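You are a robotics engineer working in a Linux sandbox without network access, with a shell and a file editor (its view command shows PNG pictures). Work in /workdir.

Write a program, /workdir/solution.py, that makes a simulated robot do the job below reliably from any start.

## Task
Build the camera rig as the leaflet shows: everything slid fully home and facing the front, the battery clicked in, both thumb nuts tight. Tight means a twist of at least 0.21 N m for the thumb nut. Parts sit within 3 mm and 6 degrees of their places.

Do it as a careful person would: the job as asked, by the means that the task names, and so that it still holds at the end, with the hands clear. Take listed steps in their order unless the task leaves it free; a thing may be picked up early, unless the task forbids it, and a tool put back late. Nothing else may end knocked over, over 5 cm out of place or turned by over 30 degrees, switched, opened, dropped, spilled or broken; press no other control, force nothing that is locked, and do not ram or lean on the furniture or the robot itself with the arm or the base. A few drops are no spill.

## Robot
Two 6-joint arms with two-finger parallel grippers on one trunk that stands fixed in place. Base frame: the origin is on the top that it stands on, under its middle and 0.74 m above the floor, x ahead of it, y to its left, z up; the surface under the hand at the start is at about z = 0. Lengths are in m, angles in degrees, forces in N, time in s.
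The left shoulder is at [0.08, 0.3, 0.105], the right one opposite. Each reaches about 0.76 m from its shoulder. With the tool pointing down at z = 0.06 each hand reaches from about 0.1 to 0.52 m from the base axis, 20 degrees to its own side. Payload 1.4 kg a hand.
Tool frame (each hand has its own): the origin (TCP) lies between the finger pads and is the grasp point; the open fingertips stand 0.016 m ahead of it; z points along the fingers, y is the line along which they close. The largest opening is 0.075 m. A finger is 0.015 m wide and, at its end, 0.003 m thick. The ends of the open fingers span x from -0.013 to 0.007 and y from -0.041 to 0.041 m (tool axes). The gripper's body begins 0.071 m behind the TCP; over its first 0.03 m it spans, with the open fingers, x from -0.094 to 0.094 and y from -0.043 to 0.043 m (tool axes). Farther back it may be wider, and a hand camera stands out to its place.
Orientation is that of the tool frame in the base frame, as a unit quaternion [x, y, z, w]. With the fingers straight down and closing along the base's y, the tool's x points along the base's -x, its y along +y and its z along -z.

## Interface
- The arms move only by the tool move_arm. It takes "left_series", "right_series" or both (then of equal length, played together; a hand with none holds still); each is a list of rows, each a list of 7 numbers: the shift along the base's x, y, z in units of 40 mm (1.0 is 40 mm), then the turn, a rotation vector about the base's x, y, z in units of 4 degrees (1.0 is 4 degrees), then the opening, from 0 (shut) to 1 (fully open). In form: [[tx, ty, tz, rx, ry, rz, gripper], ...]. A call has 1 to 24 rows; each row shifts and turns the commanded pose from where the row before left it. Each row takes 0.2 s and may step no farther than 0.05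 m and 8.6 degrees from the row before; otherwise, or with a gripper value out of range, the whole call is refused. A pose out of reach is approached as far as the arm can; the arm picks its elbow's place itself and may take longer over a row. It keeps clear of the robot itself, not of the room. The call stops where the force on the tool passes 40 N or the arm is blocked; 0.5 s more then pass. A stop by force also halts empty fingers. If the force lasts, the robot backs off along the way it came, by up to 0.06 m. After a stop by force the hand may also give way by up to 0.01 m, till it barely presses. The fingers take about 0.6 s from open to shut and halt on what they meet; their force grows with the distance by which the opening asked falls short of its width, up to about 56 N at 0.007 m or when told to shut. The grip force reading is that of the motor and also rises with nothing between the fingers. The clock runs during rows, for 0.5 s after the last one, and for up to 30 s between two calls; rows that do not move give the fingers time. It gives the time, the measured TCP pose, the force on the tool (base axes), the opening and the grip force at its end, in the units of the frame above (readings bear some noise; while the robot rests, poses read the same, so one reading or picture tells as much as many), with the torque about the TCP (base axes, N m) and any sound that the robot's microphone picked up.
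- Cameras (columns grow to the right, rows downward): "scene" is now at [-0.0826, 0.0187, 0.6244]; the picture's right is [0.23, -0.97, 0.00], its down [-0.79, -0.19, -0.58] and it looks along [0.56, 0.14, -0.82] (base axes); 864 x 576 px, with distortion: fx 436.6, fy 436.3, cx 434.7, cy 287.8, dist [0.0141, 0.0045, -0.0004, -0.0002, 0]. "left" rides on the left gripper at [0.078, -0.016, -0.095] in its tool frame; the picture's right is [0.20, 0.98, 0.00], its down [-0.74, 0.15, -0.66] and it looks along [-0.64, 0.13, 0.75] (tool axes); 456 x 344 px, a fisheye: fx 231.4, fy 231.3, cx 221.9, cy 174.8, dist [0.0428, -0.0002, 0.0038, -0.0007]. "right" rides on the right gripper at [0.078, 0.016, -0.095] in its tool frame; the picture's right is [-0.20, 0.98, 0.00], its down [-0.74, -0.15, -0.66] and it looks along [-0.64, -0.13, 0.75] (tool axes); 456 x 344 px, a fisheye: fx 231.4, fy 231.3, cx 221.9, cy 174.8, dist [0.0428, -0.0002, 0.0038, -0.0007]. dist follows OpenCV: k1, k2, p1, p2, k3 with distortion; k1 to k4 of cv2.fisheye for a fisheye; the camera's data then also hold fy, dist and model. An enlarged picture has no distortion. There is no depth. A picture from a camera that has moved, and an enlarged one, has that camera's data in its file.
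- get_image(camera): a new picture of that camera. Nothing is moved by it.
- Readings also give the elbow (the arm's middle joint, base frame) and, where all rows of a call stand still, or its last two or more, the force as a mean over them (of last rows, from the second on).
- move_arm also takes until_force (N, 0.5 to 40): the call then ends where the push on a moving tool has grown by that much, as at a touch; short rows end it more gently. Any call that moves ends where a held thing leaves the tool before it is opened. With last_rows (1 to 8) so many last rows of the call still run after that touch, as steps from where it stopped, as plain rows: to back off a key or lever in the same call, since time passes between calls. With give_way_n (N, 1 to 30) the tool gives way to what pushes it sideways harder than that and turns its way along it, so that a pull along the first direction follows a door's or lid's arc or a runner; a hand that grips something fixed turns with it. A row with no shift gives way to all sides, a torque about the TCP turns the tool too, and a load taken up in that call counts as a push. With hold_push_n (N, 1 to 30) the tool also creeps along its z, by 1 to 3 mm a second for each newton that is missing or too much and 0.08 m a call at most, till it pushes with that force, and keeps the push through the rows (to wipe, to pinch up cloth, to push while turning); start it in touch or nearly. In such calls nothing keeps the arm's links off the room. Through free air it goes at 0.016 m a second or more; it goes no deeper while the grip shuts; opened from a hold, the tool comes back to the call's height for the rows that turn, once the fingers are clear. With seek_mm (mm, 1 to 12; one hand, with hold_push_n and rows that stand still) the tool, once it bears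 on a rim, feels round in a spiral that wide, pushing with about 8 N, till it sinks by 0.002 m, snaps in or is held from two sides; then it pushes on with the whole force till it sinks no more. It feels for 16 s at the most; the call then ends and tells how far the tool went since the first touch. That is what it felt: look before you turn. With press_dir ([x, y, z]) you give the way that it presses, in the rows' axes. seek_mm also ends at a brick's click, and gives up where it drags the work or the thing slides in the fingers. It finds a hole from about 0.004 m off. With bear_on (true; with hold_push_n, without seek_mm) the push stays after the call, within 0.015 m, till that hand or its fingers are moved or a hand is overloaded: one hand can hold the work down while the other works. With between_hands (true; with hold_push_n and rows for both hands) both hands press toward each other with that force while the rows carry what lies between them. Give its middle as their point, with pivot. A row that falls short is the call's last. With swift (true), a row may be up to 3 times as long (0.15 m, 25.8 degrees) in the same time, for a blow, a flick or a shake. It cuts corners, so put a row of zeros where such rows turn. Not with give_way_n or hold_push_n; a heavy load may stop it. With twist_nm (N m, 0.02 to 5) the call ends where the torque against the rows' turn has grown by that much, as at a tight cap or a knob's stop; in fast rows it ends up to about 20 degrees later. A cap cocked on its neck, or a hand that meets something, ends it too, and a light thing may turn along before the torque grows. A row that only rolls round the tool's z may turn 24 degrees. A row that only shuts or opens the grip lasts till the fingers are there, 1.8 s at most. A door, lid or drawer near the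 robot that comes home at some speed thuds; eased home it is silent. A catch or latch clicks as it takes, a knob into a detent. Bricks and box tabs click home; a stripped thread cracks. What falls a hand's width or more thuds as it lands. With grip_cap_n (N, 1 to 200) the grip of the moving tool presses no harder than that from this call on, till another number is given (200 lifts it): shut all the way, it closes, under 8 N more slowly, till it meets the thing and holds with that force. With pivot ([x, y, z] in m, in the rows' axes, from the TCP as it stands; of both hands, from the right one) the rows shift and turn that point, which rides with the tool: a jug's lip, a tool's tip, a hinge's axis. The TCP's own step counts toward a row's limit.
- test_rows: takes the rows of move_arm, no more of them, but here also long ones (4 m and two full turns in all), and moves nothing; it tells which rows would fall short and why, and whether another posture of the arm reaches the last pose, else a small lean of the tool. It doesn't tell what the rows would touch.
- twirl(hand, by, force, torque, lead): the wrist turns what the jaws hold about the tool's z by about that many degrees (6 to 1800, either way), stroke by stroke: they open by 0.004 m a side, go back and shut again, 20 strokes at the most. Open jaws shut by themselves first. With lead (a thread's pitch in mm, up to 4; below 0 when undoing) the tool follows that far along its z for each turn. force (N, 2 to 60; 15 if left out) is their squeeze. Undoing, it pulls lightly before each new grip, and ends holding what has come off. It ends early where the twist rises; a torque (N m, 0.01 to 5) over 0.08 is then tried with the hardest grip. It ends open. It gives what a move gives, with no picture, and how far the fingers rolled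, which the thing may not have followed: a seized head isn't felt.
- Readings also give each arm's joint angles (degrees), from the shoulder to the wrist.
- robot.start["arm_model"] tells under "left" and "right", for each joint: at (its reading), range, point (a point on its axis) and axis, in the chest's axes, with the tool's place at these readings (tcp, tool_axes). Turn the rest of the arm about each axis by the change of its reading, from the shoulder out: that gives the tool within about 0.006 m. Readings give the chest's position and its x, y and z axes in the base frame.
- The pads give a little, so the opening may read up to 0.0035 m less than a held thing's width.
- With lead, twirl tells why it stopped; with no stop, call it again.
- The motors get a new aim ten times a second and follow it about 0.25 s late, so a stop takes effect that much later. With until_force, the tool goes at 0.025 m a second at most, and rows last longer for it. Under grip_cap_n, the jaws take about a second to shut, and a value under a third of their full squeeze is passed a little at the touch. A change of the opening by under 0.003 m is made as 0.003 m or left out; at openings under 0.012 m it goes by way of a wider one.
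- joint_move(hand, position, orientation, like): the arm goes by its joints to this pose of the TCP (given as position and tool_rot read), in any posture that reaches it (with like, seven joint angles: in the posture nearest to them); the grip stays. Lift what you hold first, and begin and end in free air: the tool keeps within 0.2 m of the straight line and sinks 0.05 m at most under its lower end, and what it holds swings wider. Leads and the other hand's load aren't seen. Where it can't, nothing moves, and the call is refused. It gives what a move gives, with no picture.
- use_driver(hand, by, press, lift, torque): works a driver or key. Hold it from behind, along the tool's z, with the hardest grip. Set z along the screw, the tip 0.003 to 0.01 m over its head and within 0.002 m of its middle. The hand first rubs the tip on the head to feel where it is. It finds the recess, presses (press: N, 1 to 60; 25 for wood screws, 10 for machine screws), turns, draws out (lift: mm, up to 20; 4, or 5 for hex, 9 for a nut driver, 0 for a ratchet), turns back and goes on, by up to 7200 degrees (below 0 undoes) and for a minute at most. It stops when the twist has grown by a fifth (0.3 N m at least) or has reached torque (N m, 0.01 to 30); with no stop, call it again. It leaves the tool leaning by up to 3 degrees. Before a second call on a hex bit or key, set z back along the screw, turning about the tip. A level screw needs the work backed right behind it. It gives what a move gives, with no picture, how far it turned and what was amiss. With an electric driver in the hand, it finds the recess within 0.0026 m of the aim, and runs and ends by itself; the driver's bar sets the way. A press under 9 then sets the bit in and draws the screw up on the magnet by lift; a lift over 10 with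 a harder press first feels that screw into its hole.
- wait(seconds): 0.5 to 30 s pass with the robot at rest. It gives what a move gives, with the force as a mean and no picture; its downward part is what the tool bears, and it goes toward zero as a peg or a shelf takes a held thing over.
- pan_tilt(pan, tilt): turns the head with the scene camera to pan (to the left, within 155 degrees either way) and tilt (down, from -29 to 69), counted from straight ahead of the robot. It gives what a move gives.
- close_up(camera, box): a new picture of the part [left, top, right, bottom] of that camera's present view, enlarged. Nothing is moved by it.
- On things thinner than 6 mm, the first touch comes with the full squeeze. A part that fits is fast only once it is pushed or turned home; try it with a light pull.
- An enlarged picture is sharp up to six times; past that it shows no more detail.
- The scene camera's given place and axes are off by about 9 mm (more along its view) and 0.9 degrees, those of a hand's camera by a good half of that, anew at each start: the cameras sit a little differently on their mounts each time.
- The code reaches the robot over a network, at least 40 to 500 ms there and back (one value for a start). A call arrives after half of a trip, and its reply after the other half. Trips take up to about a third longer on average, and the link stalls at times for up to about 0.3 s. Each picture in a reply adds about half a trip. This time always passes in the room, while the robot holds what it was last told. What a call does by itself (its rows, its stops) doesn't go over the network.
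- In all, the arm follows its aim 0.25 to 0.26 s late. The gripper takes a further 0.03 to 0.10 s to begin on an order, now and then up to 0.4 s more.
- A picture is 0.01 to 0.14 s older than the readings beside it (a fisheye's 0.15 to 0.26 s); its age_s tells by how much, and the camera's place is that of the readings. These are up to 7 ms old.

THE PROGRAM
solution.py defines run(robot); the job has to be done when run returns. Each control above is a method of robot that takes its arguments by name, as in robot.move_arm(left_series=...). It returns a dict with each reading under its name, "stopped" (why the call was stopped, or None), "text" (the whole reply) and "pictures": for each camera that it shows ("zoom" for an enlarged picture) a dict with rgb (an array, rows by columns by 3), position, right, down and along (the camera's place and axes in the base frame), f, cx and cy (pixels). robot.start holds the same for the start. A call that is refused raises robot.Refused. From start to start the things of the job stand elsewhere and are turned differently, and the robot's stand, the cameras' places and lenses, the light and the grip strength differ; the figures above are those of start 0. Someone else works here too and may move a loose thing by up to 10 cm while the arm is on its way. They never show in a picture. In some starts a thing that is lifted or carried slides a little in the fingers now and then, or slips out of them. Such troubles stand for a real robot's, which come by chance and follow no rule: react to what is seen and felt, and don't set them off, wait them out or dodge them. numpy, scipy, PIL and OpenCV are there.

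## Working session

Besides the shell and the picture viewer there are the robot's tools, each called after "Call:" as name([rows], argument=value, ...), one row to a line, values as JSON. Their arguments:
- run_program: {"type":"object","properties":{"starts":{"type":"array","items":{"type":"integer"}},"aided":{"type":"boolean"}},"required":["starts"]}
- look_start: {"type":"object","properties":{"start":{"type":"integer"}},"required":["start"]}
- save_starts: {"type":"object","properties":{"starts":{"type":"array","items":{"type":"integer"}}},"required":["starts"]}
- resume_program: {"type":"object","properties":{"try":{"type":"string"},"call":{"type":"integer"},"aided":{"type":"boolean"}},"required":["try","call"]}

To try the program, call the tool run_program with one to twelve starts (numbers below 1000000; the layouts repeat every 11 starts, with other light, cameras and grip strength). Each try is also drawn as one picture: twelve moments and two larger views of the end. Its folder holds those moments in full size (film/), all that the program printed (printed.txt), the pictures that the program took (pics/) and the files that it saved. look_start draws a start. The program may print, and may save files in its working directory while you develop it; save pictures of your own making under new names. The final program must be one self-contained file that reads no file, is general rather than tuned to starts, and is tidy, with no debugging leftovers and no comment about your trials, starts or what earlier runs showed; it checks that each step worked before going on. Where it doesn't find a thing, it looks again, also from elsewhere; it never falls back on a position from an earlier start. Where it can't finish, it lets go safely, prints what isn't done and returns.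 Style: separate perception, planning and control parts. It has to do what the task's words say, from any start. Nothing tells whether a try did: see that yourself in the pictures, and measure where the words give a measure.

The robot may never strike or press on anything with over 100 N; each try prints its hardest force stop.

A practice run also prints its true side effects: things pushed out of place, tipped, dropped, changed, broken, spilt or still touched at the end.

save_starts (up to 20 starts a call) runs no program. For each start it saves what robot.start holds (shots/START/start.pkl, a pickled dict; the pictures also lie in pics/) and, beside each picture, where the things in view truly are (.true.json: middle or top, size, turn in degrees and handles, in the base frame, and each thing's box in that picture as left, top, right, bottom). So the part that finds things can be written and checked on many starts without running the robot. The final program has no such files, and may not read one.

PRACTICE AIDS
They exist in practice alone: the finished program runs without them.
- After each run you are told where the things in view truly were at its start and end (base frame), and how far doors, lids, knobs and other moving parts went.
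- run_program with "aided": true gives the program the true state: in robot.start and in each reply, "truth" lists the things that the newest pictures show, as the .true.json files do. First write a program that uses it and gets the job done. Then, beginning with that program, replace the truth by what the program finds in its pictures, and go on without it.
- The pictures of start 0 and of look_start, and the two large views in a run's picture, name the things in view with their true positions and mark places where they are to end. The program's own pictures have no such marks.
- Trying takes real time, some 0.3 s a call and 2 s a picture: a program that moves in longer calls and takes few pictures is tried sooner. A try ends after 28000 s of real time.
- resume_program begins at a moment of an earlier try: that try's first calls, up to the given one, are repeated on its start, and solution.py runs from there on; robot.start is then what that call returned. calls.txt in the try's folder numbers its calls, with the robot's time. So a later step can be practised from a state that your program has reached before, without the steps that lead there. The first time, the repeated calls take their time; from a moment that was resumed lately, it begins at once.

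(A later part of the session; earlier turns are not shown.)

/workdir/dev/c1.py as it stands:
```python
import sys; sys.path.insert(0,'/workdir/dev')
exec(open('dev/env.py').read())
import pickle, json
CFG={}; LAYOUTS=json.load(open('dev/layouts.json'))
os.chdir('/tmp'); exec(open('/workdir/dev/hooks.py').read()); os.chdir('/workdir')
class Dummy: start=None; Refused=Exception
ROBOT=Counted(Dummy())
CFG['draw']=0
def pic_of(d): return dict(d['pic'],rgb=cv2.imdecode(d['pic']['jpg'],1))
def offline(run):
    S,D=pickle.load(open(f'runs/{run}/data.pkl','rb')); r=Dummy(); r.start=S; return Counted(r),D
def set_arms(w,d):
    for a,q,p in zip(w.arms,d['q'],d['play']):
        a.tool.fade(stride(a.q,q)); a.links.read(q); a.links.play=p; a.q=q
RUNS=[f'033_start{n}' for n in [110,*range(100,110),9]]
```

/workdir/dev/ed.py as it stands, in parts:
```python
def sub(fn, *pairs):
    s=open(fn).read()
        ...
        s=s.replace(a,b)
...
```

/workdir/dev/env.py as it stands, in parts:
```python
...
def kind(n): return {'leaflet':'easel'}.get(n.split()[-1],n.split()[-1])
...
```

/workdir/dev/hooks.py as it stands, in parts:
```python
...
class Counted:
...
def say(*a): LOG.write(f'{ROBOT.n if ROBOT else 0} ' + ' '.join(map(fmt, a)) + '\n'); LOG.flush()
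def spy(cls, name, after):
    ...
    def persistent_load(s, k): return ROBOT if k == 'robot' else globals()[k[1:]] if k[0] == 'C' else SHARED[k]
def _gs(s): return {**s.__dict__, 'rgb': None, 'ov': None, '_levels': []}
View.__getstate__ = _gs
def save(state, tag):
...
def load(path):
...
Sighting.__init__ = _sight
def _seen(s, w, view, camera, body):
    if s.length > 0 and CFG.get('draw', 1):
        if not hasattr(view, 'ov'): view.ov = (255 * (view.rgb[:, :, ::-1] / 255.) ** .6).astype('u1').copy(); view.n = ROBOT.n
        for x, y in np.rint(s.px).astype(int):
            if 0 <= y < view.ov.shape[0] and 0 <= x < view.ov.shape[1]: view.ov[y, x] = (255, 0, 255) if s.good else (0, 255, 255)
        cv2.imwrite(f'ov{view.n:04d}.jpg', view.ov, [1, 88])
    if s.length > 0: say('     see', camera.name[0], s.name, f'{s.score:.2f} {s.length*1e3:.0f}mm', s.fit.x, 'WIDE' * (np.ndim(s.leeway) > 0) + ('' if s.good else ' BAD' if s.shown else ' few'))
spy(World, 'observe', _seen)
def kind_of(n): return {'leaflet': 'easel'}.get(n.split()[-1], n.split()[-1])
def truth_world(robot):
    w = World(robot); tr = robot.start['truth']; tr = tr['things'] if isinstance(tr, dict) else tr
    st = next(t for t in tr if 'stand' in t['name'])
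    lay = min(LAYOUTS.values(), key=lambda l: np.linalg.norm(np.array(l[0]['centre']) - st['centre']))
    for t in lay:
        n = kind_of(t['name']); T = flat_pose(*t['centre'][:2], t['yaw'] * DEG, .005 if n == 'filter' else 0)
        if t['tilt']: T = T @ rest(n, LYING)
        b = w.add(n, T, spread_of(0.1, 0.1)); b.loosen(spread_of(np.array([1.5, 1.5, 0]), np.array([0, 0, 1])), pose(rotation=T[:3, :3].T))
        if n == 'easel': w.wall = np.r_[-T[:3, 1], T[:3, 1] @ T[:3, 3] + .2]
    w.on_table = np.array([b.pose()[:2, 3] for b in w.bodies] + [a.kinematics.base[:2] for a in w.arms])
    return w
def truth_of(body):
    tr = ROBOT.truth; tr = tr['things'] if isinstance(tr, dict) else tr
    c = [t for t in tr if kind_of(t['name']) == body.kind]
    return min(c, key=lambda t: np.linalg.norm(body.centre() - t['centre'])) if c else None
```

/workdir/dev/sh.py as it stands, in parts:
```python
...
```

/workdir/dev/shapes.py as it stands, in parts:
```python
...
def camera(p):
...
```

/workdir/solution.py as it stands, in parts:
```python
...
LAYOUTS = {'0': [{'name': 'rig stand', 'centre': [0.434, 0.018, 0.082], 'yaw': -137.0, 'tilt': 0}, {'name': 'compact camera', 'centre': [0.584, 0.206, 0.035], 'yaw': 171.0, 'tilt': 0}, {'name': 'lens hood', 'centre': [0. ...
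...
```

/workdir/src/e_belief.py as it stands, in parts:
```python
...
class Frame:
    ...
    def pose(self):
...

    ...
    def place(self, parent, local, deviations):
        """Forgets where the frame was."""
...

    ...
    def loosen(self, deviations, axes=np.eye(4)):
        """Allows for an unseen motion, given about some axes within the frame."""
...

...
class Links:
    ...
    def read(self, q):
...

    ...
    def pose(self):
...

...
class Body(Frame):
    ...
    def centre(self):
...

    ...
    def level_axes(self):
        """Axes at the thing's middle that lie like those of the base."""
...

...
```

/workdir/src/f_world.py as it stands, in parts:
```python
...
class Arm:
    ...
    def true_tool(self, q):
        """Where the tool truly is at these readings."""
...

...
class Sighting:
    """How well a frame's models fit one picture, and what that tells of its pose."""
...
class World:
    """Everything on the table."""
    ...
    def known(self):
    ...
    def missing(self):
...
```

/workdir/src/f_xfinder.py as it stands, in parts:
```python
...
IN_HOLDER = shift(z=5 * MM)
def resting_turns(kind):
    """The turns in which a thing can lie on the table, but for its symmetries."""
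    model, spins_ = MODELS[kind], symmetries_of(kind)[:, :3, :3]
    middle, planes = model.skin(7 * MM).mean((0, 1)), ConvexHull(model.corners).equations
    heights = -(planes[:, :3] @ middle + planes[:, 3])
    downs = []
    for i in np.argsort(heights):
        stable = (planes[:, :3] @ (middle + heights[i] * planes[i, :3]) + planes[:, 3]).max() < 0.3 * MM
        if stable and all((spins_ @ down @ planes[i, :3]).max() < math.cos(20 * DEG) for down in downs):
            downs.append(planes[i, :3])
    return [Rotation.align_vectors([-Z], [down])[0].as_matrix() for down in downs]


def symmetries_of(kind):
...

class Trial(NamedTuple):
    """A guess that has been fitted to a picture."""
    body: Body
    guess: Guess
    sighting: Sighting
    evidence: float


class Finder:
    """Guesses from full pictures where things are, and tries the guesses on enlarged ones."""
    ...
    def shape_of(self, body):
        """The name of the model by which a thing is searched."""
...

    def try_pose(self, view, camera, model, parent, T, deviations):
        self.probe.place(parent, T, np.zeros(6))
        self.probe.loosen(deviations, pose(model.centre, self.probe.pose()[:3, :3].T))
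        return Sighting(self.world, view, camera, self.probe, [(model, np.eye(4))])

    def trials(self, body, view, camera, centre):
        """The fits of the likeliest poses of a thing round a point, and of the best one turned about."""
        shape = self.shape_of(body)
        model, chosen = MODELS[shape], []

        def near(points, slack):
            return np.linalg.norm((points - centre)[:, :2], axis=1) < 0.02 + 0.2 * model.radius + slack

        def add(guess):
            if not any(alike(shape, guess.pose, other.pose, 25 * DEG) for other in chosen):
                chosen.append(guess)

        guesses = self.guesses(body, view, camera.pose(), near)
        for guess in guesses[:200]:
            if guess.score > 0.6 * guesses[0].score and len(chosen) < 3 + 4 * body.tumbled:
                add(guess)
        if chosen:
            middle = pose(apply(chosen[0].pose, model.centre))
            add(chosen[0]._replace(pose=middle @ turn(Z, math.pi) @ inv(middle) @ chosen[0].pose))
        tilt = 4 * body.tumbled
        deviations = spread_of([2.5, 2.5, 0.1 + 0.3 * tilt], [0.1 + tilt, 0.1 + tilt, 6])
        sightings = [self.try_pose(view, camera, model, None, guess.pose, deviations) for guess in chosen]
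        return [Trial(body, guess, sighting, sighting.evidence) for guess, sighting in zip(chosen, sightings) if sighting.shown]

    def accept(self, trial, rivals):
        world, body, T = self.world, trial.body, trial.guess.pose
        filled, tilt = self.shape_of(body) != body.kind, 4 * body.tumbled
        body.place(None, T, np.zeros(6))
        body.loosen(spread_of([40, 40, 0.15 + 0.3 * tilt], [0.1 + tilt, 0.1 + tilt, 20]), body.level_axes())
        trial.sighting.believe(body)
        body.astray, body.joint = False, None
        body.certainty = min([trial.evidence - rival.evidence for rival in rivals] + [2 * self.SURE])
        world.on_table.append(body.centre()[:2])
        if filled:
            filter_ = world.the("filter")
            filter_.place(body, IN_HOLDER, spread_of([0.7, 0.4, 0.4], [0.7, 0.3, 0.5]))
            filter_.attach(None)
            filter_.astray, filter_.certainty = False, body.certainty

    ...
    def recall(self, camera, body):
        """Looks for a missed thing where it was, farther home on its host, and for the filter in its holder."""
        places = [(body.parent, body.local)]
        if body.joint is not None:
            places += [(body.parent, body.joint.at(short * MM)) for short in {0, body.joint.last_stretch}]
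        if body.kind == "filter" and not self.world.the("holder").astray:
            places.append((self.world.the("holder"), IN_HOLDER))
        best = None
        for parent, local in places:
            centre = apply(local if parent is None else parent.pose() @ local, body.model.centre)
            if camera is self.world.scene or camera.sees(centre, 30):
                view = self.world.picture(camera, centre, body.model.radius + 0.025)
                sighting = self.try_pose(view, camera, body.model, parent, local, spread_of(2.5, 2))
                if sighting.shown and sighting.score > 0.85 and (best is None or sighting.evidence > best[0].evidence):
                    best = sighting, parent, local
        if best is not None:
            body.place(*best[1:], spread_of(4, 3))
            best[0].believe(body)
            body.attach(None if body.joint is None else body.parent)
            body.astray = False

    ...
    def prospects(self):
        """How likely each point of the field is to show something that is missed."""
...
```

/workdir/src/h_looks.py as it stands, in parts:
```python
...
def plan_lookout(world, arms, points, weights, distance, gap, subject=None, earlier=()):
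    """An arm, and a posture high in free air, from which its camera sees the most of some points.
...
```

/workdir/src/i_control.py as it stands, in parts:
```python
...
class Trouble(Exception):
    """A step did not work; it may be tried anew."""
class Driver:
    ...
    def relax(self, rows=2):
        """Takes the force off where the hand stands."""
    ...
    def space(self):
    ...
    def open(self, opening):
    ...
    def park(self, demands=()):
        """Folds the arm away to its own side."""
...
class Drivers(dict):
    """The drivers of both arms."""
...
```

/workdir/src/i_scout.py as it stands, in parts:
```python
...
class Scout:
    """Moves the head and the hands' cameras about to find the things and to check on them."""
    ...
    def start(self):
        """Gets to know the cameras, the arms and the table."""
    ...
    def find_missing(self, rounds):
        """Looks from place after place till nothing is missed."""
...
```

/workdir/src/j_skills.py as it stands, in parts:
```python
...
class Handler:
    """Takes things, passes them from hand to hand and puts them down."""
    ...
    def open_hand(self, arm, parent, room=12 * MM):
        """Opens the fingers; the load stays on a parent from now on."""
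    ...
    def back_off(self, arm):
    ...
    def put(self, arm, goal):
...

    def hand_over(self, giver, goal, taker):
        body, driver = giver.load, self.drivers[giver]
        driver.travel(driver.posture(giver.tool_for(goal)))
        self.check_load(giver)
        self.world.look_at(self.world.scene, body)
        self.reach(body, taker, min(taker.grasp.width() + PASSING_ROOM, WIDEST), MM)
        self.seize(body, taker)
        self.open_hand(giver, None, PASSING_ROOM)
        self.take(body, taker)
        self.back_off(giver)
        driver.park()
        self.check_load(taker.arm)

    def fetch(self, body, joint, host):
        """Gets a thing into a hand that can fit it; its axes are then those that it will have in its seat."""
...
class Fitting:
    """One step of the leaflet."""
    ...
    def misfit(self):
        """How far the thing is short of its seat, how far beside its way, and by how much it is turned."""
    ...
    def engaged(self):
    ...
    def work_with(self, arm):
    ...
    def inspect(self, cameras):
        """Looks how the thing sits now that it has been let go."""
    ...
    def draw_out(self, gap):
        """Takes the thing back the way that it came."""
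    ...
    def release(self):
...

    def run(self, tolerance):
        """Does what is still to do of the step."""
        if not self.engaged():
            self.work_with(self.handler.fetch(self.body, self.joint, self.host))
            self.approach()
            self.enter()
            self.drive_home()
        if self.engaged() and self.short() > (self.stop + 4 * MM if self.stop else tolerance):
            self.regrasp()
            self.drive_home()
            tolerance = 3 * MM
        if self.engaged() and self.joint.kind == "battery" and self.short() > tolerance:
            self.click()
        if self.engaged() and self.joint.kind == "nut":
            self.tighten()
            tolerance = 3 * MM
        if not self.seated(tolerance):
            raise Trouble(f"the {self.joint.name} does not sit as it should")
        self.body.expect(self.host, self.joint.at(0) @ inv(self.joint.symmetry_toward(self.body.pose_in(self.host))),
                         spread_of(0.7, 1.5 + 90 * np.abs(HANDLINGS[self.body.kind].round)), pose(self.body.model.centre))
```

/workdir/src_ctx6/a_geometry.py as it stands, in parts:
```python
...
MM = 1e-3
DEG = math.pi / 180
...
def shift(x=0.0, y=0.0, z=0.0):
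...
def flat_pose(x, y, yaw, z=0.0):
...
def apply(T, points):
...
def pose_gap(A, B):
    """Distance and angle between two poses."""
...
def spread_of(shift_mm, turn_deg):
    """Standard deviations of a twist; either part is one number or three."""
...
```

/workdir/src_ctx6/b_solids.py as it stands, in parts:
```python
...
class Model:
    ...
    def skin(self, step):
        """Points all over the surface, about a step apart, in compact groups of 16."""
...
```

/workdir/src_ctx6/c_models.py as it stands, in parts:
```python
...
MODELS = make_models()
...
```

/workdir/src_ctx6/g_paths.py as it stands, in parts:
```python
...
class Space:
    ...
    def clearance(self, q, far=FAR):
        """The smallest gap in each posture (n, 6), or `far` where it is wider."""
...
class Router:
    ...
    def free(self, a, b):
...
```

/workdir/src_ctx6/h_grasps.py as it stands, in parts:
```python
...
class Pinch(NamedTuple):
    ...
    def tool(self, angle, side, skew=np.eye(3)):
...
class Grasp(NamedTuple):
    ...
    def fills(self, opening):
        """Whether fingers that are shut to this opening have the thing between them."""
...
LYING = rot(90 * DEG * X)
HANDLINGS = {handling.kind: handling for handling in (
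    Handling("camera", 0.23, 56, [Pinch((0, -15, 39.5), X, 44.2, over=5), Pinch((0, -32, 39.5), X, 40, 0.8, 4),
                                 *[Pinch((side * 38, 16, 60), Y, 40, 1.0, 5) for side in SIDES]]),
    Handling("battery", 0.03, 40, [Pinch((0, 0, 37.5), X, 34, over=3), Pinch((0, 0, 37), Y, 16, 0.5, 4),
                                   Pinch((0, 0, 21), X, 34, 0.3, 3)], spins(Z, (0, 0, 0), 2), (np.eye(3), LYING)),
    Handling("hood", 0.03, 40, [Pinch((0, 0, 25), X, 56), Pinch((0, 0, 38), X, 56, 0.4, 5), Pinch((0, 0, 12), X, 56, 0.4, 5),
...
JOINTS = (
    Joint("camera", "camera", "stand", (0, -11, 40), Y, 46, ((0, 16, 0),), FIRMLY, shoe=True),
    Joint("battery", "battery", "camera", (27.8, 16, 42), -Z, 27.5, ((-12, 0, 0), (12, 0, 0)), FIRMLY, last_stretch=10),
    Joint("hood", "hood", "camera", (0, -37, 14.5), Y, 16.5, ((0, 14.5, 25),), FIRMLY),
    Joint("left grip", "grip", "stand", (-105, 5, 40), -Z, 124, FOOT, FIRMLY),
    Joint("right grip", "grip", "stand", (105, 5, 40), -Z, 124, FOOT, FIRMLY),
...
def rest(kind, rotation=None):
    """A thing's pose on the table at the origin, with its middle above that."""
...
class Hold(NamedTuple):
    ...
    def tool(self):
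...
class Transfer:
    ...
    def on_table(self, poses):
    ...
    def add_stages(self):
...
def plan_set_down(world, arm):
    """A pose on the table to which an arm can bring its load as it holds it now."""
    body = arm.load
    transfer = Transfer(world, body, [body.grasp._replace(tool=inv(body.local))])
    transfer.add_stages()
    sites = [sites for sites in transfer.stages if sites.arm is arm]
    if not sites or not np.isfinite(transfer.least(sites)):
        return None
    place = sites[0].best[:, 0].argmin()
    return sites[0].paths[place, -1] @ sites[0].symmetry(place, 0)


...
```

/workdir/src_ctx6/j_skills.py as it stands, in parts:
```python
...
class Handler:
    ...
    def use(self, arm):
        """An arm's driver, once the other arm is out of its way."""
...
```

```bash
cd /workdir && python3 - <<'E'
exec(open('dev/ed.py').read())
sub('src/f_xfinder.py','''    def try_pose(self, view, camera, model, parent, T, deviations):
        self.probe.place(parent, T, np.zeros(6))
        self.probe.loosen(deviations, pose(model.centre, self.probe.pose()[:3, :3].T))
        return Sighting(self.world, view, camera, self.probe, [(model, np.eye(4))])
''','''    def try_pose(self, view, camera, model, parent, T, firm):
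        suppose(self.probe, model, parent, T, 2.5, 6 if parent is None else 2, firm)
        return Sighting(self.world, view, camera, self.probe, [(model, np.eye(4))])
''','''        tilt = 4 * body.tumbled
        deviations = spread_of([2.5, 2.5, 0.1 + 0.3 * tilt], [0.1 + tilt, 0.1 + tilt, 6])
        sightings = [self.try_pose(view, camera, model, None, guess.pose, deviations) for guess in chosen]
''','''        sightings = [self.try_pose(view, camera, model, None, guess.pose, not body.tumbled) for guess in chosen]
''','''        world, body, T = self.world, trial.body, trial.guess.pose
        filled, tilt = self.shape_of(body) != body.kind, 4 * body.tumbled
        body.place(None, T, np.zeros(6))
        body.loosen(spread_of([40, 40, 0.15 + 0.3 * tilt], [0.1 + tilt, 0.1 + tilt, 20]), body.level_axes())
''','''        world, body = self.world, trial.body
        filled = self.shape_of(body) != body.kind
        suppose(body, body.model, None, trial.guess.pose, 40, 20, not body.tumbled)
''','''                sighting = self.try_pose(view, camera, body.model, parent, local, spread_of(2.5, 2))
''','''                sighting = self.try_pose(view, camera, body.model, parent, local, not body.tumbled)
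''','''            body.place(*best[1:], spread_of(4, 3))
''','''            suppose(body, body.model, *best[1:], 5, 5, not body.tumbled)
''','''class Trial(NamedTuple):
''','''def suppose(frame, model, parent, local, shift_mm, yaw_deg, firm):
    """Puts a frame at a pose that is doubtful along the table; a firm one is sure in its height and tilt."""
    tilt = 0.1 if firm else 3.0
    frame.place(parent, local, np.zeros(6))
    frame.loosen(spread_of([shift_mm, shift_mm, 0.15 if firm else 1.5], [tilt, tilt, yaw_deg]),
                 pose(model.centre, frame.pose()[:3, :3].T))


class Trial(NamedTuple):
''','''    model, spins_ = MODELS[kind], symmetries_of(kind)[:, :3, :3]
''','''    model, symmetries = MODELS[kind], symmetries_of(kind)[:, :3, :3]
''','(spins_ @ down','(symmetries @ down')
sub('src/j_skills.py','''        if not self.engaged():
            self.work_with(self.handler.fetch(self.body, self.joint, self.host))
''','''        if not self.engaged():
            holder = next((arm for arm in self.world.arms if arm.load is self.body), None)
            self.work_with(holder or self.handler.fetch(self.body, self.joint, self.host))
''','''    def hand_over(self, giver, goal, taker):
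''','''    def give_up_lost(self, arm):
        """Opens fingers that have lost their load, which may lie in any way below them."""
        body = arm.load
        self.open_hand(arm, None)
        body.local = shift(z=-apply(body.pose(), body.model.corners)[:, 2].min()) @ body.local
        body.astray, body.tumbled, body.joint = True, True, None

    def get_clear(self, arm):
        """Opens an empty hand and draws it back from whatever it is close to."""
        driver = self.drivers[arm]
        if driver.opening == 0:
            driver.relax()
            driver.open(arm.width + 0.016)
        if driver.space().clearance(arm.q[None])[0] < 0.015:
            self.back_off(arm)

    def hand_over(self, giver, goal, taker):
''','''    def run(self, tolerance):
''','''    def break_off(self):
        """Leaves the thing on its host if it is well in, or else takes it back out."""
        short, beside, _ = self.misfit()
        self.driver.relax()
        if self.engaged() and (short < 0.6 * self.joint.travel * MM or not self.body.grasp.fills(self.arm.width)):
            self.release()
            self.inspect([self.arm.camera, self.world.scene])
        elif short < (self.joint.travel + 10) * MM and beside < 0.015 and self.body.grasp.fills(self.arm.width):
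            self.draw_out(0.015)

    def run(self, tolerance):
''')
E
cat > src/k_job.py <<'E'


# =====================================================================================
# The job
# =====================================================================================

class Job:
    """Goes through the leaflet's steps; a step that fails is cleared up and tried anew."""

    ATTEMPTS = 6

    def __init__(self, robot):
        self.world = World(robot)
        self.drivers = Drivers(self.world)
        self.scout = Scout(self.world, self.drivers)
        self.handler = Handler(self.world, self.drivers, self.scout)
        self.fitting, self.done = None, []

    def persist(self, action, attempts):
        """Tells whether an action worked in one of so many attempts."""
        for _ in range(attempts):
            try:
                action()
                return True
            except (Trouble, self.world.robot.Refused, ValueError) as trouble:
                print(f"Setback: {trouble}.")
                self.world.setbacks += 1
        return False

    def part_for(self, joint):
        """The thing that is in a joint already, or else the nearest one that is free."""
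        seat = apply(self.world.the(joint.host).pose(), np.array(joint.seat) * MM)
        parts = [body for body in self.world.bodies
                 if body.kind == joint.kind and (body.joint is None or body.joint.name == joint.name)]
        return min(parts, key=lambda body: (body.joint is None, body.grasp is None, body.astray,
                                            np.linalg.norm(body.centre() - seat)))

    def clear_up(self, keep):
        """Frees the hands after a setback; a part that was on its way to its seat may be kept in hand."""
        fitting, self.fitting = self.fitting, None
        if fitting is not None:
            fitting.body.setbacks += 1
            keep = keep and fitting.arm is not None and (fitting.body.setbacks % 2 == 1 or fitting.body.kind == "filter")
            if fitting.arm is not None and fitting.arm.load is fitting.body:
                fitting.break_off()
        for arm in self.world.arms:
            if arm.load is not None and not arm.load.grasp.fills(arm.width):
                self.handler.give_up_lost(arm)
            if arm.load is None:
                self.handler.get_clear(arm)
        for arm in self.world.arms:
            if arm.load is not None and not (keep and fitting is not None):
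                self.handler.set_down(arm)

    def fit(self, joint, tolerance):
        world = self.world
        if self.fitting is not None or any(arm.load is not None for arm in world.arms):
            self.clear_up(keep=True)
        if all(arm.load is None for arm in world.arms):
            self.scout.find_missing(12 if self.part_for(joint).astray or world.the(joint.host).astray else 3)
        body, host = self.part_for(joint), world.the(joint.host)
        if body.astray or host.astray:
            raise Trouble(f"the {(body if body.astray else host).kind} is not to be found")
        self.fitting = Fitting(self.handler, joint, body, host)
        self.fitting.run(tolerance)
        self.fitting = None

    def build(self):
        for joint in JOINTS:
            if joint.name not in self.done:
                if not self.persist(lambda: self.fit(joint, 1.5 * MM), self.ATTEMPTS):
                    return
                self.done.append(joint.name)

    def withdraw(self):
        self.clear_up(keep=False)
        for driver in self.drivers.values():
            driver.park()

    def run(self):
        if self.persist(self.scout.start, 2):
            self.build()
        self.persist(self.withdraw, 3)
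        undone = [joint.name for joint in JOINTS if joint.name not in self.done]
        print("Not done: " + ", ".join(undone) + "." if undone else "The rig is built.")


def run(robot):
    Job(robot).run()
E
python3 - <<'E'
exec(open('/workdir/dev/ed.py').read())
sub('/workdir/src/j_skills.py','''    def give_up_lost(self, arm):
''','''    def set_down(self, arm):
        """Puts the load on a free spot, or the filter back in its holder."""
        self.drivers.use(arm)
        goal = plan_set_down(self.world, arm)
        if goal is None:
            raise Trouble(f"there is no place to put the {arm.load.kind} down")
        self.put(arm, goal)

    def give_up_lost(self, arm):
''')
sub('/workdir/src/h_grasps.py','''    transfer.add_stages()
    sites = [sites for sites in transfer.stages if sites.arm is arm]
''','''    if body.kind == "filter":
        transfer.stages = transfer.on_table([world.the("holder").pose() @ IN_HOLDER])
    else:
        transfer.add_stages()
    sites = [sites for sites in transfer.stages if sites.arm is arm]
''')
s=open('/workdir/dev/hooks.py').read()
i=s.index('def truth_world'); j=s.index('def truth_of')
s=s[:i]+'''def layout_of(robot):
    tr = robot.start['truth']; tr = tr['things'] if isinstance(tr, dict) else tr
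    st = next(t for t in tr if 'stand' in t['name'])
    lay = min(LAYOUTS.values(), key=lambda l: np.linalg.norm(np.array(l[0]['centre']) - st['centre']))
    out = []
    for t in lay:
        n = kind_of(t['name']); T = flat_pose(*t['centre'][:2], t['yaw'] * DEG, .005 if n == 'filter' else 0)
        out.append((n, T @ rest(n, LYING) if t['tilt'] else T))
    return out
def truth_world(robot, w=None):
    w = w or World(robot)
    for n, T in layout_of(robot):
        b = next(b for b in w.missing() if b.kind == n); suppose(b, b.model, None, T, 1.5, 1, True); b.astray = False; b.certainty = 99; w.on_table.append(T[:2, 3])
    return w
TRUE = []
def off(kind, T):
    if not TRUE: return ''
    k = kind.replace('filled_', ''); m = MODELS[k]
    U = min((U for n, U in TRUE if n == k), key=lambda U: np.linalg.norm(apply(U, m.centre) - apply(T, m.centre)))
    d = np.linalg.norm(apply(U, m.centre) - apply(T, m.centre)) / MM; a = min(pose_gap(T @ S, U)[1] for S in symmetries_of(k)) / DEG
    return f'{"T" if d < 20 and a < 12 else "R" if d < 20 else "F"}{d:.0f}/{a:.0f}'
def _trials(r, s, body, view, camera, centre):
    if CFG.get('draw', 1) and r:
        best = max(r, key=lambda t: t.evidence).sighting; best.name = body.kind; _seen(best, s.world, view, camera, body, False)
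    return (camera.name[0], body.kind, ' '.join(f'[{off(body.kind, t.guess.pose)} g{t.guess.score:.2f} f{t.sighting.score:.2f} e{t.evidence:.0f}]' for t in r))
spy(Finder, 'trials', _trials)
spy(Finder, 'accept', lambda r, s, t, rv: (t.body.kind, off(t.body.kind, t.body.pose()), f'cert {t.body.certainty:.0f}', t.body.centre()))
spy(Finder, 'recall', lambda r, s, c, b: (b.kind, not b.astray))
spy(Finder, 'search', lambda r, s, c, *a: (c.name, 'missing', [b.kind for b in s.world.missing()], f'cpu {time.process_time():.0f}'))
spy(World, 'lose', lambda r, s, b: (b.kind,))
spy(Scout, 'go_to_lookout', lambda r, s, l: (len(l), r and r.hand, r and r.tool.pose()[:3, 3]))
spy(Scout, 'overlook', lambda r, s, b, h: (r,))
spy(Scout, 'calibrate', lambda r, s, a: (a.hand, (a.links.errors[:6] / DEG), [f'{b.kind[:4]} {off(b.kind, b.pose())}' for b in s.world.known()]))
import traceback
_persist = Job.persist
def _p(s, action, attempts):
    def act():
        try: action()
        except Trouble: raise
        except Exception: say('CRASH', traceback.format_exc()); raise
    return _persist(s, act, attempts)
Job.persist = _p
'''+s[j:]
s=s.replace('def _seen(s, w, view, camera, body):','def _seen(s, w, view, camera, body, tell=True):').replace("    if s.length > 0: say('     see'","    if s.length > 0 and tell: say('     see'")
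open('/workdir/dev/hooks.py','w').write(s)
E
cat > dev/m10.py <<'E'
class Stop(BaseException): pass
_fit = Job.fit
def _f(s, joint, tol):
    if s.fitting is None and (s.done or ['start'])[-1] not in s.__dict__.setdefault('saved', []):
        s.saved.append((s.done or ['start'])[-1]); save(s, s.saved[-1])
        if CFG.get('until') == s.saved[-1]: raise Stop
    say('=====', joint.name, f'cpu {time.process_time():.0f}', time.strftime('%H:%M:%S'))
    if s.world.setbacks > CFG.get('setbacks', 99): raise Stop
    _fit(s, joint, tol)
Job.fit = _f
def run(robot):
    global ROBOT
    ROBOT = Counted(robot)
    if 'state' in CFG: job = load('/workdir/runs/' + CFG['state'])
    else:
        if robot.start.get('truth'): TRUE.extend(layout_of(robot))
        job = Job(ROBOT)
    try:
        if 'state' in CFG: job.scout.start = lambda: None
        if CFG.get('until') == 'found':
            job.persist(job.scout.start, 1); job.persist(lambda: job.scout.find_missing(8), 1); say('END', [f'{b.kind[:4]} {off(b.kind, b.pose())} c{b.certainty:.0f}' for b in job.world.known()], 'MISSING', [b.kind for b in job.world.missing()])
        else: job.run()
    except Stop: pass
    say('FINISHED', job.done, f'cpu {time.process_time():.0f}', time.strftime('%H:%M:%S'))
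E
sed -i "s/def _gs(s): return/Scout.__getstate__ = lambda s: {k: v for k, v in s.__dict__.items() if k != 'start'}\nFinder.__getstate__ = lambda s: {**s.__dict__, 'patterns': {}}\ndef _gs(s): return/" dev/hooks.py
python3 dev/build.py dev/m10.py until=found && cat > dev/d1.py <<'E'
exec(open('dev/c1.py').read())
for k in HANDLINGS: print(k, [np.round(R[2]*-1,2).tolist() for R in resting_turns(k)])
R,D=offline(RUNS[0]); w=truth_world(R); st=w.the('stand')
pts=apply(st.pose(), st.model.skin(14*MM)[:,0]); print(len(pts))
t=time.time(); L=plan_lookout(w,w.arms[:1],pts,np.ones(len(pts)),.45,.07,st,[]); print(time.time()-t,len(L),L[0][1]/DEG,L[0][0].true_tool(L[0][1])[:3,3])
f=Finder(w); w.the('hood').astray=True; w.the('hood').local=shift(z=-2)
t=time.time(); L=plan_lookout(w,w.arms,f.FIELD,f.prospects()+1e-9,.45,.05); print(time.time()-t,len(L),L[0][1]/DEG,(f.prospects()>.3).sum())
E
python3 dev/d1.py
```

```text
camera [[0.0, 1.0, 0.03], [0.02, -0.02, 1.0], [-0.0, -0.0, -1.0], [0.0, -0.51, -0.86], [0.76, -0.65, -0.0], [-0.76, -0.65, -0.0], [0.59, -0.74, -0.34], [-0.0, -1.0, -0.0], [-0.59, -0.74, -0.34], [0.58, -0.74, 0.34], [1.0, -0.0, -0.0], [-0.58, -0.74, 0.34], [-1.0, -0.0, -0.0]]
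battery [[-0.0, -1.0, -0.0], [1.0, -0.0, -0.0], [0.0, -0.0, 1.0], [-0.0, -0.0, -1.0]]
hood [[0.0, 1.0, -0.0], [-0.0, -1.0, -0.0], [0.0, -0.0, 1.0], [-1.0, -0.0, -0.0]]
grip [[0.0, 1.0, -0.0], [-0.0, -0.0, -1.0], [0.0, -0.0, 1.0]]
bar [[-0.0, -0.0, -1.0], [0.0, -0.0, 1.0], [0.0, 1.0, -0.0], [-0.0, -1.0, -0.0], [1.0, -0.0, -0.0], [-1.0, -0.0, -0.0]]
nut [[0.0, -0.0, 1.0], [-0.0, -0.0, -1.0], [0.63, 0.36, -0.69], [0.87, 0.5, -0.0]]
light [[-0.0, -1.0, -0.0], [0.0, 1.0, -0.0], [0.0, -0.0, 1.0], [1.0, -0.0, -0.0], [-1.0, -0.0, -0.0], [0.64, -0.0, -0.76], [-0.64, -0.0, -0.76], [-0.0, -0.0, -1.0]]
microphone [[-0.99, -0.0, -0.11], [0.99, -0.0, -0.11], [-0.5, -0.0, 0.87], [0.5, -0.0, 0.87], [0.0, -0.0, 1.0], [-0.0, -0.56, -0.83], [-0.0, -0.0, -1.0], [0.0, 0.68, -0.73], [0.0, 1.0, -0.0], [-0.0, -1.0, -0.0]]
filter [[0.0, 1.0, -0.0], [1.0, -0.0, -0.0], [-0.0, -0.0, -1.0], [0.76, -0.0, 0.65], [0.0, -0.0, 1.0]]
windshield [[0.5, -0.0, 0.87], [0.0, 1.0, -0.0], [-0.0, -1.0, -0.0]]
35
0.12047791481018066 20 [-40.3   13.6   76.09  71.29   1.83   3.27] [0.34 0.07 0.18]
0.2571682929992676 40 [-26.09  -2.77  93.79  76.09  11.77  40.95] 281
```

Call:
run_program(starts=[100,101], aided=true)

```text
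start 100: the program ran to its end; ended at 96 s after 58 calls; force stops 0; side effects: none; picture: runs/034_start100/film.png
truly, at the start (base frame, m): rig stand middle [0.434, 0.107, 0.082], turned -89.0 degrees; compact camera middle [0.443, 0.304, 0.035], turned -90.0 degrees; lens hood middle [0.281, 0.376, 0.025], turned -179.0 degrees; wooden grip middle [0.364, 0.281, 0.048], turned 25.0 degrees; wooden grip middle [0.341, -0.148, 0.048], turned 138.0 degrees; top bar middle [0.178, 0.175, 0.009], turned 81.0 degrees; camera light middle [0.272, 0.057, 0.03], turned 13.0 degrees; colour filter middle [0.482, -0.116, 0.034], turned -58.0 degrees; shotgun microphone middle [0.647, -0.177, 0.024], turned 125.0 degrees; foam windshield middle [0.257, -0.21, 0.015], turned -166.0 degrees; camera battery middle [0.283, 0.26, 0.008], turned -106.0 degrees; thumb nut middle [0.309, 0.121, 0.008], turned 74.0 degrees; thumb nut middle [0.281, -0.037, 0.008], turned -3.0 degrees; filter holder middle [0.482, -0.116, 0.011], turned -58.0 degrees; rig leaflet middle [0.664, 0.1, 0.273], turned -90.0 degrees
truly, at the end (base frame, m): rig stand middle [0.434, 0.107, 0.082], turned -89.0 degrees; compact camera middle [0.443, 0.304, 0.035], turned -90.0 degrees; lens hood middle [0.281, 0.376, 0.025], turned -179.0 degrees; wooden grip middle [0.364, 0.281, 0.048], turned 25.0 degrees; wooden grip middle [0.341, -0.148, 0.048], turned 138.0 degrees; top bar middle [0.178, 0.175, 0.009], turned 81.0 degrees; camera light middle [0.272, 0.057, 0.03], turned 13.0 degrees; colour filter middle [0.482, -0.116, 0.034], turned -58.0 degrees; shotgun microphone middle [0.647, -0.177, 0.024], turned 125.0 degrees; foam windshield middle [0.257, -0.21, 0.015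], turned -166.0 degrees; camera battery middle [0.283, 0.26, 0.008], turned -106.0 degrees; thumb nut middle [0.309, 0.121, 0.008], turned 74.0 degrees; thumb nut middle [0.281, -0.037, 0.008], turned -3.0 degrees
Setback: the left hand's camera does not find the stand.

start 101: the program ran to its end; ended at 130 s after 64 calls; force stops 0; side effects: none; picture: runs/034_start101/film.png
truly, at the start (base frame, m): rig stand middle [0.484, 0.168, 0.082], turned -136.0 degrees; compact camera middle [0.674, 0.258, 0.035], turned -133.0 degrees; lens hood middle [0.695, 0.393, 0.025], turned -16.0 degrees; wooden grip middle [0.749, 0.328, 0.048], turned 103.0 degrees; wooden grip middle [0.354, -0.066, 0.048], turned 129.0 degrees; top bar middle [0.357, 0.458, 0.009], turned 8.0 degrees; camera light middle [0.322, -0.178, 0.03], turned 55.0 degrees; colour filter middle [0.336, 0.025, 0.034], turned -167.0 degrees; shotgun microphone middle [0.26, 0.101, 0.024], turned 151.0 degrees; foam windshield middle [0.205, -0.097, 0.015], turned -175.0 degrees; camera battery middle [0.581, 0.338, 0.008], turned 73.0 degrees; thumb nut middle [0.465, 0.344, 0.008], turned -112.0 degrees; thumb nut middle [0.384, 0.261, 0.008], turned -61.0 degrees; filter holder middle [0.336, 0.024, 0.011], turned -167.0 degrees; rig leaflet middle [0.646, -0.01, 0.273], turned -135.0 degrees
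truly, at the end (base frame, m): rig stand middle [0.484, 0.168, 0.082], turned -136.0 degrees; compact camera middle [0.674, 0.258, 0.035], turned -133.0 degrees; lens hood middle [0.695, 0.393, 0.025], turned -16.0 degrees; wooden grip middle [0.749, 0.328, 0.048], turned 103.0 degrees; wooden grip middle [0.354, -0.066, 0.048], turned 129.0 degrees; top bar middle [0.357, 0.458, 0.009], turned 8.0 degrees; camera light middle [0.322, -0.178, 0.03], turned 55.0 degrees; colour filter middle [0.336, 0.025, 0.034], turned -167.0 degrees; shotgun microphone middle [0.26, 0.101, 0.024], turned 151.0 degrees; foam windshield middle [0.205, -0.097, 0.015], turned -175.0 degrees; camera battery middle [0.581, 0.338, 0.008], turned 73.0 degrees; thumb nut middle [0.465, 0.344, 0.008], turned -112.0 degrees; thumb nut middle [0.384, 0.261, 0.008], turned -61.0 degrees; filter holder middle [0.336, 0.024, 0.011], turned -167.0 degrees; rig leaflet middle [0.646, -0.01, 0.273], turned -135.0 degrees
```

```bash
cd /workdir && for r in runs/034*; do echo $r; cut -c1-190 $r/log.txt; done
```

```text
runs/034_start100
2      see s plates 1.28 400mm [-2.7 2.1 4.6 0.1 0.1 0.3] 
6      see s plates 1.28 402mm [-1.0 0.3 -0.1 0.5 -0.6 -0.5] 
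13   trials s stand [T4/0 g0.69 f1.22 e248] [R8/180 g0.44 f0.76 e48]
13   accept stand T0/0 cert 16 [0.43 0.11 0.08]
14   trials s easel [T11/7 g0.60 f0.58 e-29] [R20/176 g0.41 f0.58 e-27]
17   trials s easel [F1036/83 g0.46 f0.42 e-122] [F977/103 g0.39 f0.32 e-204] [F957/81 g0.34 f0.32 e-223]
18   trials s easel [F1036/83 g0.45 f0.31 e-182] [F985/92 g0.41 f0.32 e-206]
18   search scene missing ['easel', 'holder', 'filter', 'camera', 'battery', 'hood', 'grip', 'grip', 'bar', 'nut', 'nut', 'light', 'microphone', 'windshield'] cpu 3
31   trials s hood [F319/7 g0.86 f0.89 e12] [F319/173 g0.77 f0.91 e14]
31   trials s light [T1/5 g0.81 f1.02 e28] [R1/175 g0.58 f0.58 e-6]
31   accept light T1/0 cert 14 [0.27 0.06 0.03]
32   trials s nut [T2/2 g0.83 f1.27 e18]
32   accept nut T1/2 cert 16 [0.31 0.12 0.01]
33   trials s grip [T1/7 g0.73 f0.98 e19]
33   accept grip T0/7 cert 16 [ 0.34 -0.15  0.05]
34   trials s hood [F427/10 g0.62 f0.65 e0] [F427/170 g0.58 f0.58 e-4] [F425/169 g0.40 f0.62 e-2]
34   trials s nut [T1/4 g0.76 f1.27 e17]
34   accept nut T1/4 cert 16 [ 0.28 -0.04  0.01]
35   trials s bar [T3/2 g0.62 f1.12 e122] [F26/176 g0.43 f0.77 e31]
35   accept bar T0/0 cert 16 [0.18 0.18 0.01]
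36   trials s hood [F349/94 g0.67 f0.60 e-4] [F351/87 g0.65 f0.45 e-21] [F363/8 g0.44 f0.55 e-5]
37   trials s hood [F427/10 g0.63 f0.55 e-5] [F427/170 g0.59 f0.64 e-1] [F425/169 g0.44 f0.56 e-4]
40   trials s hood [F436/85 g0.53 f0.51 e-17] [F445/72 g0.51 f0.39 e-22] [F440/9 g0.46 f0.31 e-22]
41   trials s camera [F46/128 g0.46 f0.34 e-58] [F64/125 g0.42 f0.33 e-56] [F67/145 g0.42 f0.31 e-67] [F46/52 g0.46 f0.34 e-61]
41   trials s grip [T5/5 g0.67 f1.13 e28]
41   accept grip T1/5 cert 16 [0.36 0.28 0.05]
44   trials s microphone [T1/3 g0.65 f1.02 e29] [R11/168 g0.55 f0.62 e-3]
44   accept microphone T1/0 cert 16 [ 0.65 -0.18  0.02]
45   trials s windshield [T4/6 g0.66 f0.91 e9] [R2/175 g0.64 f0.60 e-3]
45   accept windshield T1/0 cert 11 [ 0.26 -0.21  0.02]
46   trials s holder [T3/2 g0.53 f1.14 e62]
46   accept holder T0/1 cert 16 [ 0.48 -0.12  0.01]
47   trials s camera [T2/2 g0.60 f1.14 e107] [F75/71 g0.46 f0.37 e-62] [F42/109 g0.43 f0.24 e-80] [R2/178 g0.60 f0.27 e-82]
47   accept camera T2/0 cert 16 [0.44 0.3  0.04]
50   trials s battery [T2/6 g0.59 f0.87 e13] [F34/90 g0.36 f0.45 e-12] [R2/174 g0.59 f0.58 e-4]
50   accept battery T0/0 cert 16 [0.28 0.26 0.01]
51   trials s easel [T5/4 g0.47 f0.68 e13] [R18/173 g0.37 f0.84 e58]
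51   accept easel R18/180 cert 16 [0.68 0.09 0.2 ]
51   search scene missing ['hood'] cpu 25
51   go_to_lookout 0 None None
51   go_to_lookout 0 None None
51   go_to_lookout 0 None None
51   go_to_lookout 0 None None
51   go_to_lookout 0 None None
51   go_to_lookout 0 None None
51 TROUBLE the left hand's camera does not find the stand
51   go_to_lookout 0 None None
58   trials s hood [F565/139 g0.55 f0.66 e1] [F627/139 g0.55 f0.86 e11] [F668/139 g0.55 f0.90 e13] [F565/41 g0.55 f0.64 e-1]
58   accept hood F673/150 cert 2 [0.91 0.62 0.03]
58   search scene missing [] cpu 28
58 END ['stan T0/0 c16', 'ease R18/180 c16', 'hold T1/1 c16', 'filt T1/1 c16', 'came T2/0 c16', 'batt T1/0 c16', 'hood F673/150 c2', 'grip T1/3 c16', 'grip T0/6 c16', 'bar T0/0 c16', 'nut T1
58 FINISHED [] cpu 28 07:40:27
runs/034_start101
2      see s plates 1.31 397mm [-8.4 0.4 0.9 0.0 0.4 0.1] 
6      see s plates 1.29 402mm [-0.4 -1.3 0.6 0.4 -0.5 -0.5] 
13   trials s stand [T3/2 g0.62 f1.14 e229] [R14/179 g0.46 f0.70 e23]
13   accept stand T1/0 cert 16 [0.48 0.17 0.08]
14   trials s easel [T13/5 g0.35 f0.51 e-92] [F23/176 g0.33 f0.36 e-179]
15   trials s easel [F23/176 g0.33 f0.38 e-163] [F21/4 g0.31 f0.53 e-80] [F112/147 g0.25 f0.25 e-244]
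16   trials s easel [T13/5 g0.37 f0.52 e-89] [F23/176 g0.36 f0.40 e-160] [F132/168 g0.24 f0.21 e-241]
16   search scene missing ['easel', 'holder', 'filter', 'camera', 'battery', 'hood', 'grip', 'grip', 'bar', 'nut', 'nut', 'light', 'microphone', 'windshield'] cpu 3
29   trials s nut [T3/0 g0.77 f1.32 e19]
29   accept nut T1/0 cert 16 [0.38 0.26 0.01]
30   trials s light [T2/0 g0.69 f1.30 e54] [R9/170 g0.57 f0.60 e-6]
30   accept light T2/1 cert 16 [ 0.32 -0.18  0.03]
31   trials s hood [T3/3 g0.78 f1.19 e63] [R3/177 g0.67 f0.90 e37] [R11/148 g0.52 f0.49 e-8]
31   accept hood T3/0 cert 16 [0.7  0.39 0.02]
32   trials s camera [T4/2 g0.64 f1.15 e108] [F36/180 g0.47 f0.73 e17] [F31/30 g0.42 f0.36 e-50] [R4/178 g0.64 f0.36 e-56]
32   accept camera T3/0 cert 16 [0.68 0.26 0.04]
33   trials s battery [T5/4 g0.69 f1.14 e30] [R5/176 g0.69 f0.63 e-1]
33   accept battery T3/2 cert 16 [0.58 0.34 0.01]
34   trials s nut [T0/6 g0.76 f1.25 e17]
34   accept nut T1/6 cert 16 [0.47 0.34 0.01]
35   trials s windshield [T2/5 g0.62 f0.95 e10] [R4/174 g0.60 f0.57 e-4]
35   accept windshield T2/0 cert 14 [ 0.2  -0.1   0.02]
36   trials s grip [T6/6 g0.79 f1.08 e23]
36   accept grip T5/6 cert 16 [0.75 0.33 0.05]
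37   trials s microphone [T2/6 g0.28 f0.95 e22] [R2/174 g0.28 f0.44 e-15]
37   accept microphone T1/0 cert 16 [0.26 0.1  0.02]
38   trials s holder [T2/0 g0.39 f1.20 e80]
38   accept holder T1/0 cert 16 [0.34 0.02 0.01]
39   trials s easel [T15/4 g0.40 f0.57 e-44] [R18/176 g0.36 f0.33 e-185]
40   trials s grip [T1/3 g0.44 f1.07 e25]
40   accept grip T1/3 cert 16 [ 0.35 -0.07  0.05]
41   trials s easel [T15/4 g0.35 f0.57 e-48] [R19/177 g0.32 f0.44 e-113] [F107/148 g0.25 f0.17 e-336]
42   trials s bar [F388/58 g0.18 f0.44 e-29] [F388/62 g0.16 f0.25 e-58] [F396/28 g0.16 f0.37 e-43] [F388/122 g0.18 f0.45 e-29]
42   trials s easel [T18/6 g0.39 f0.58 e-42] [R18/176 g0.37 f0.45 e-113]
43   trials s bar [F325/116 g0.25 f0.26 e-70] [F350/66 g0.19 f0.23 e-79] [F326/148 g0.15 f0.19 e-95]
44   trials s bar [F393/112 g0.25 f0.37 e-49] [F408/69 g0.20 f0.28 e-71] [F364/146 g0.19 f0.26 e-82]
44   search scene missing ['easel', 'bar'] cpu 26
47   go_to_lookout 20 left [0.39 0.3  0.19]
48      see l nut 0.94 161mm [-0.9 1.4 -0.3 0.1 -0.1 0.0] 
48      see l stand 1.00 2470mm [0.1 0.4 -0.2 0.1 -0.1 -0.1] 
48      see l battery 1.00 278mm [0.4 -0.2 -4.1 -0.3 -1.4 -0.1] WIDE
48      see l microphone 0.79 411mm [0.1 1.7 -0.3 -0.3 0.0 2.2] WIDE
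48      see l camera 0.97 1405mm [0.2 -1.2 -0.3 -0.2 0.2 0.1] 
48      see l filter 1.02 123mm [0.8 -0.5 0.2 0.1 -0.0 -0.0] 
48      see l holder 0.77 331mm [-0.5 -2.2 0.1 0.0 0.0 -3.3] WIDE
49   trials l easel [T8/10 g0.53 f0.76 e54] [F49/171 g0.52 f0.54 e-38] [F50/28 g0.46 f0.38 e-147]
49   accept easel T16/3 cert 16 [ 0.66 -0.01  0.2 ]
50   trials l bar [F421/105 g0.32 f0.41 e-36] [F422/57 g0.29 f0.31 e-44] [F365/68 g0.27 f0.31 e-40]
51   trials l bar [F425/84 g0.31 f0.41 e-31] [F422/103 g0.29 f0.47 e-26] [F422/57 g0.29 f0.35 e-42]
52   trials l bar [F421/105 g0.33 f0.49 e-24] [F432/85 g0.31 f0.39 e-34] [F422/57 g0.30 f0.31 e-45]
52   search left missing ['bar'] cpu 28
54   go_to_lookout 20 left [0.37 0.18 0.2 ]
55      see l stand 0.96 2462mm [0.1 -0.1 0.2 -0.1 -0.0 0.0] 
55      see l microphone 0.86 422mm [-1.6 0.3 -1.3 0.0 -0.1 -1.6] 
55      see l nut 0.86 157mm [-0.1 -0.6 -0.4 -0.1 0.1 -0.2] 
55      see l nut 0.81 165mm [-0.2 0.2 -0.0 -0.1 0.2 0.1] 
55      see l battery 0.77 215mm [-0.2 0.0 0.8 0.0 -0.1 -0.0] 
55      see l camera 0.84 1300mm [0.3 -0.4 -0.5 -0.2 0.2 -0.0] 
56   trials l bar [T4/0 g0.49 f0.98 e67] [F28/180 g0.39 f0.68 e5]
56   accept bar T1/0 cert 16 [0.36 0.46 0.01]
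56   search left missing [] cpu 29
56   calibrate left [22.8 76.9 292.8 92.7 11.9 -74.0] ['stan T1/0', 'ease T16/3', 'hold T2/3', 'filt T1/0', 'came T2/0', 'batt T2/0', 'hood T2/0', 'grip T1/3', 'grip T3/7', 'bar T1/0', 'nut 
61   go_to_lookout 20 right [0.38 0.17 0.25]
62      see r stand 1.01 2790mm [-0.1 0.0 -0.1 -0.0 0.0 0.0] 
62      see r battery 0.98 353mm [-0.5 -0.1 0.7 -0.1 0.2 0.0] 
63   go_to_lookout 20 right [0.37 0.06 0.24]
64      see r microphone 0.98 342mm [0.5 0.7 0.2 0.1 -0.1 -0.3] 
64      see r stand 1.08 2103mm [-0.2 0.0 -0.0 0.0 0.0 0.0] 
64      see r nut 0.83 173mm [-0.1 0.2 0.1 -0.1 0.2 0.1] 
64   calibrate right [223.5 272.1 219.5 -50.7 -45.1 77.8] ['stan T1/0', 'ease T16/3', 'hold T2/3', 'filt T1/0', 'came T2/0', 'batt T1/0', 'hood T2/0', 'grip T1/3', 'grip T3/7', 'bar T1/0', '
64 END ['stan T1/0 c16', 'ease T16/3 c16', 'hold T2/3 c16', 'filt T1/0 c16', 'came T2/0 c16', 'batt T1/0 c16', 'hood T2/0 c16', 'grip T1/3 c16', 'grip T3/7 c16', 'bar T1/0 c16', 'nut T0/6 c1
64 FINISHED [] cpu 30 07:40:57
```

```bash
cd /workdir && python3 dev/sh.py '034_start100' 300 14 17 51 31 34 58 36 && cp out/a.png out/b.png && python3 dev/sh.py '034_start101' 450 14 39 49
```

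```text
(no output)
```

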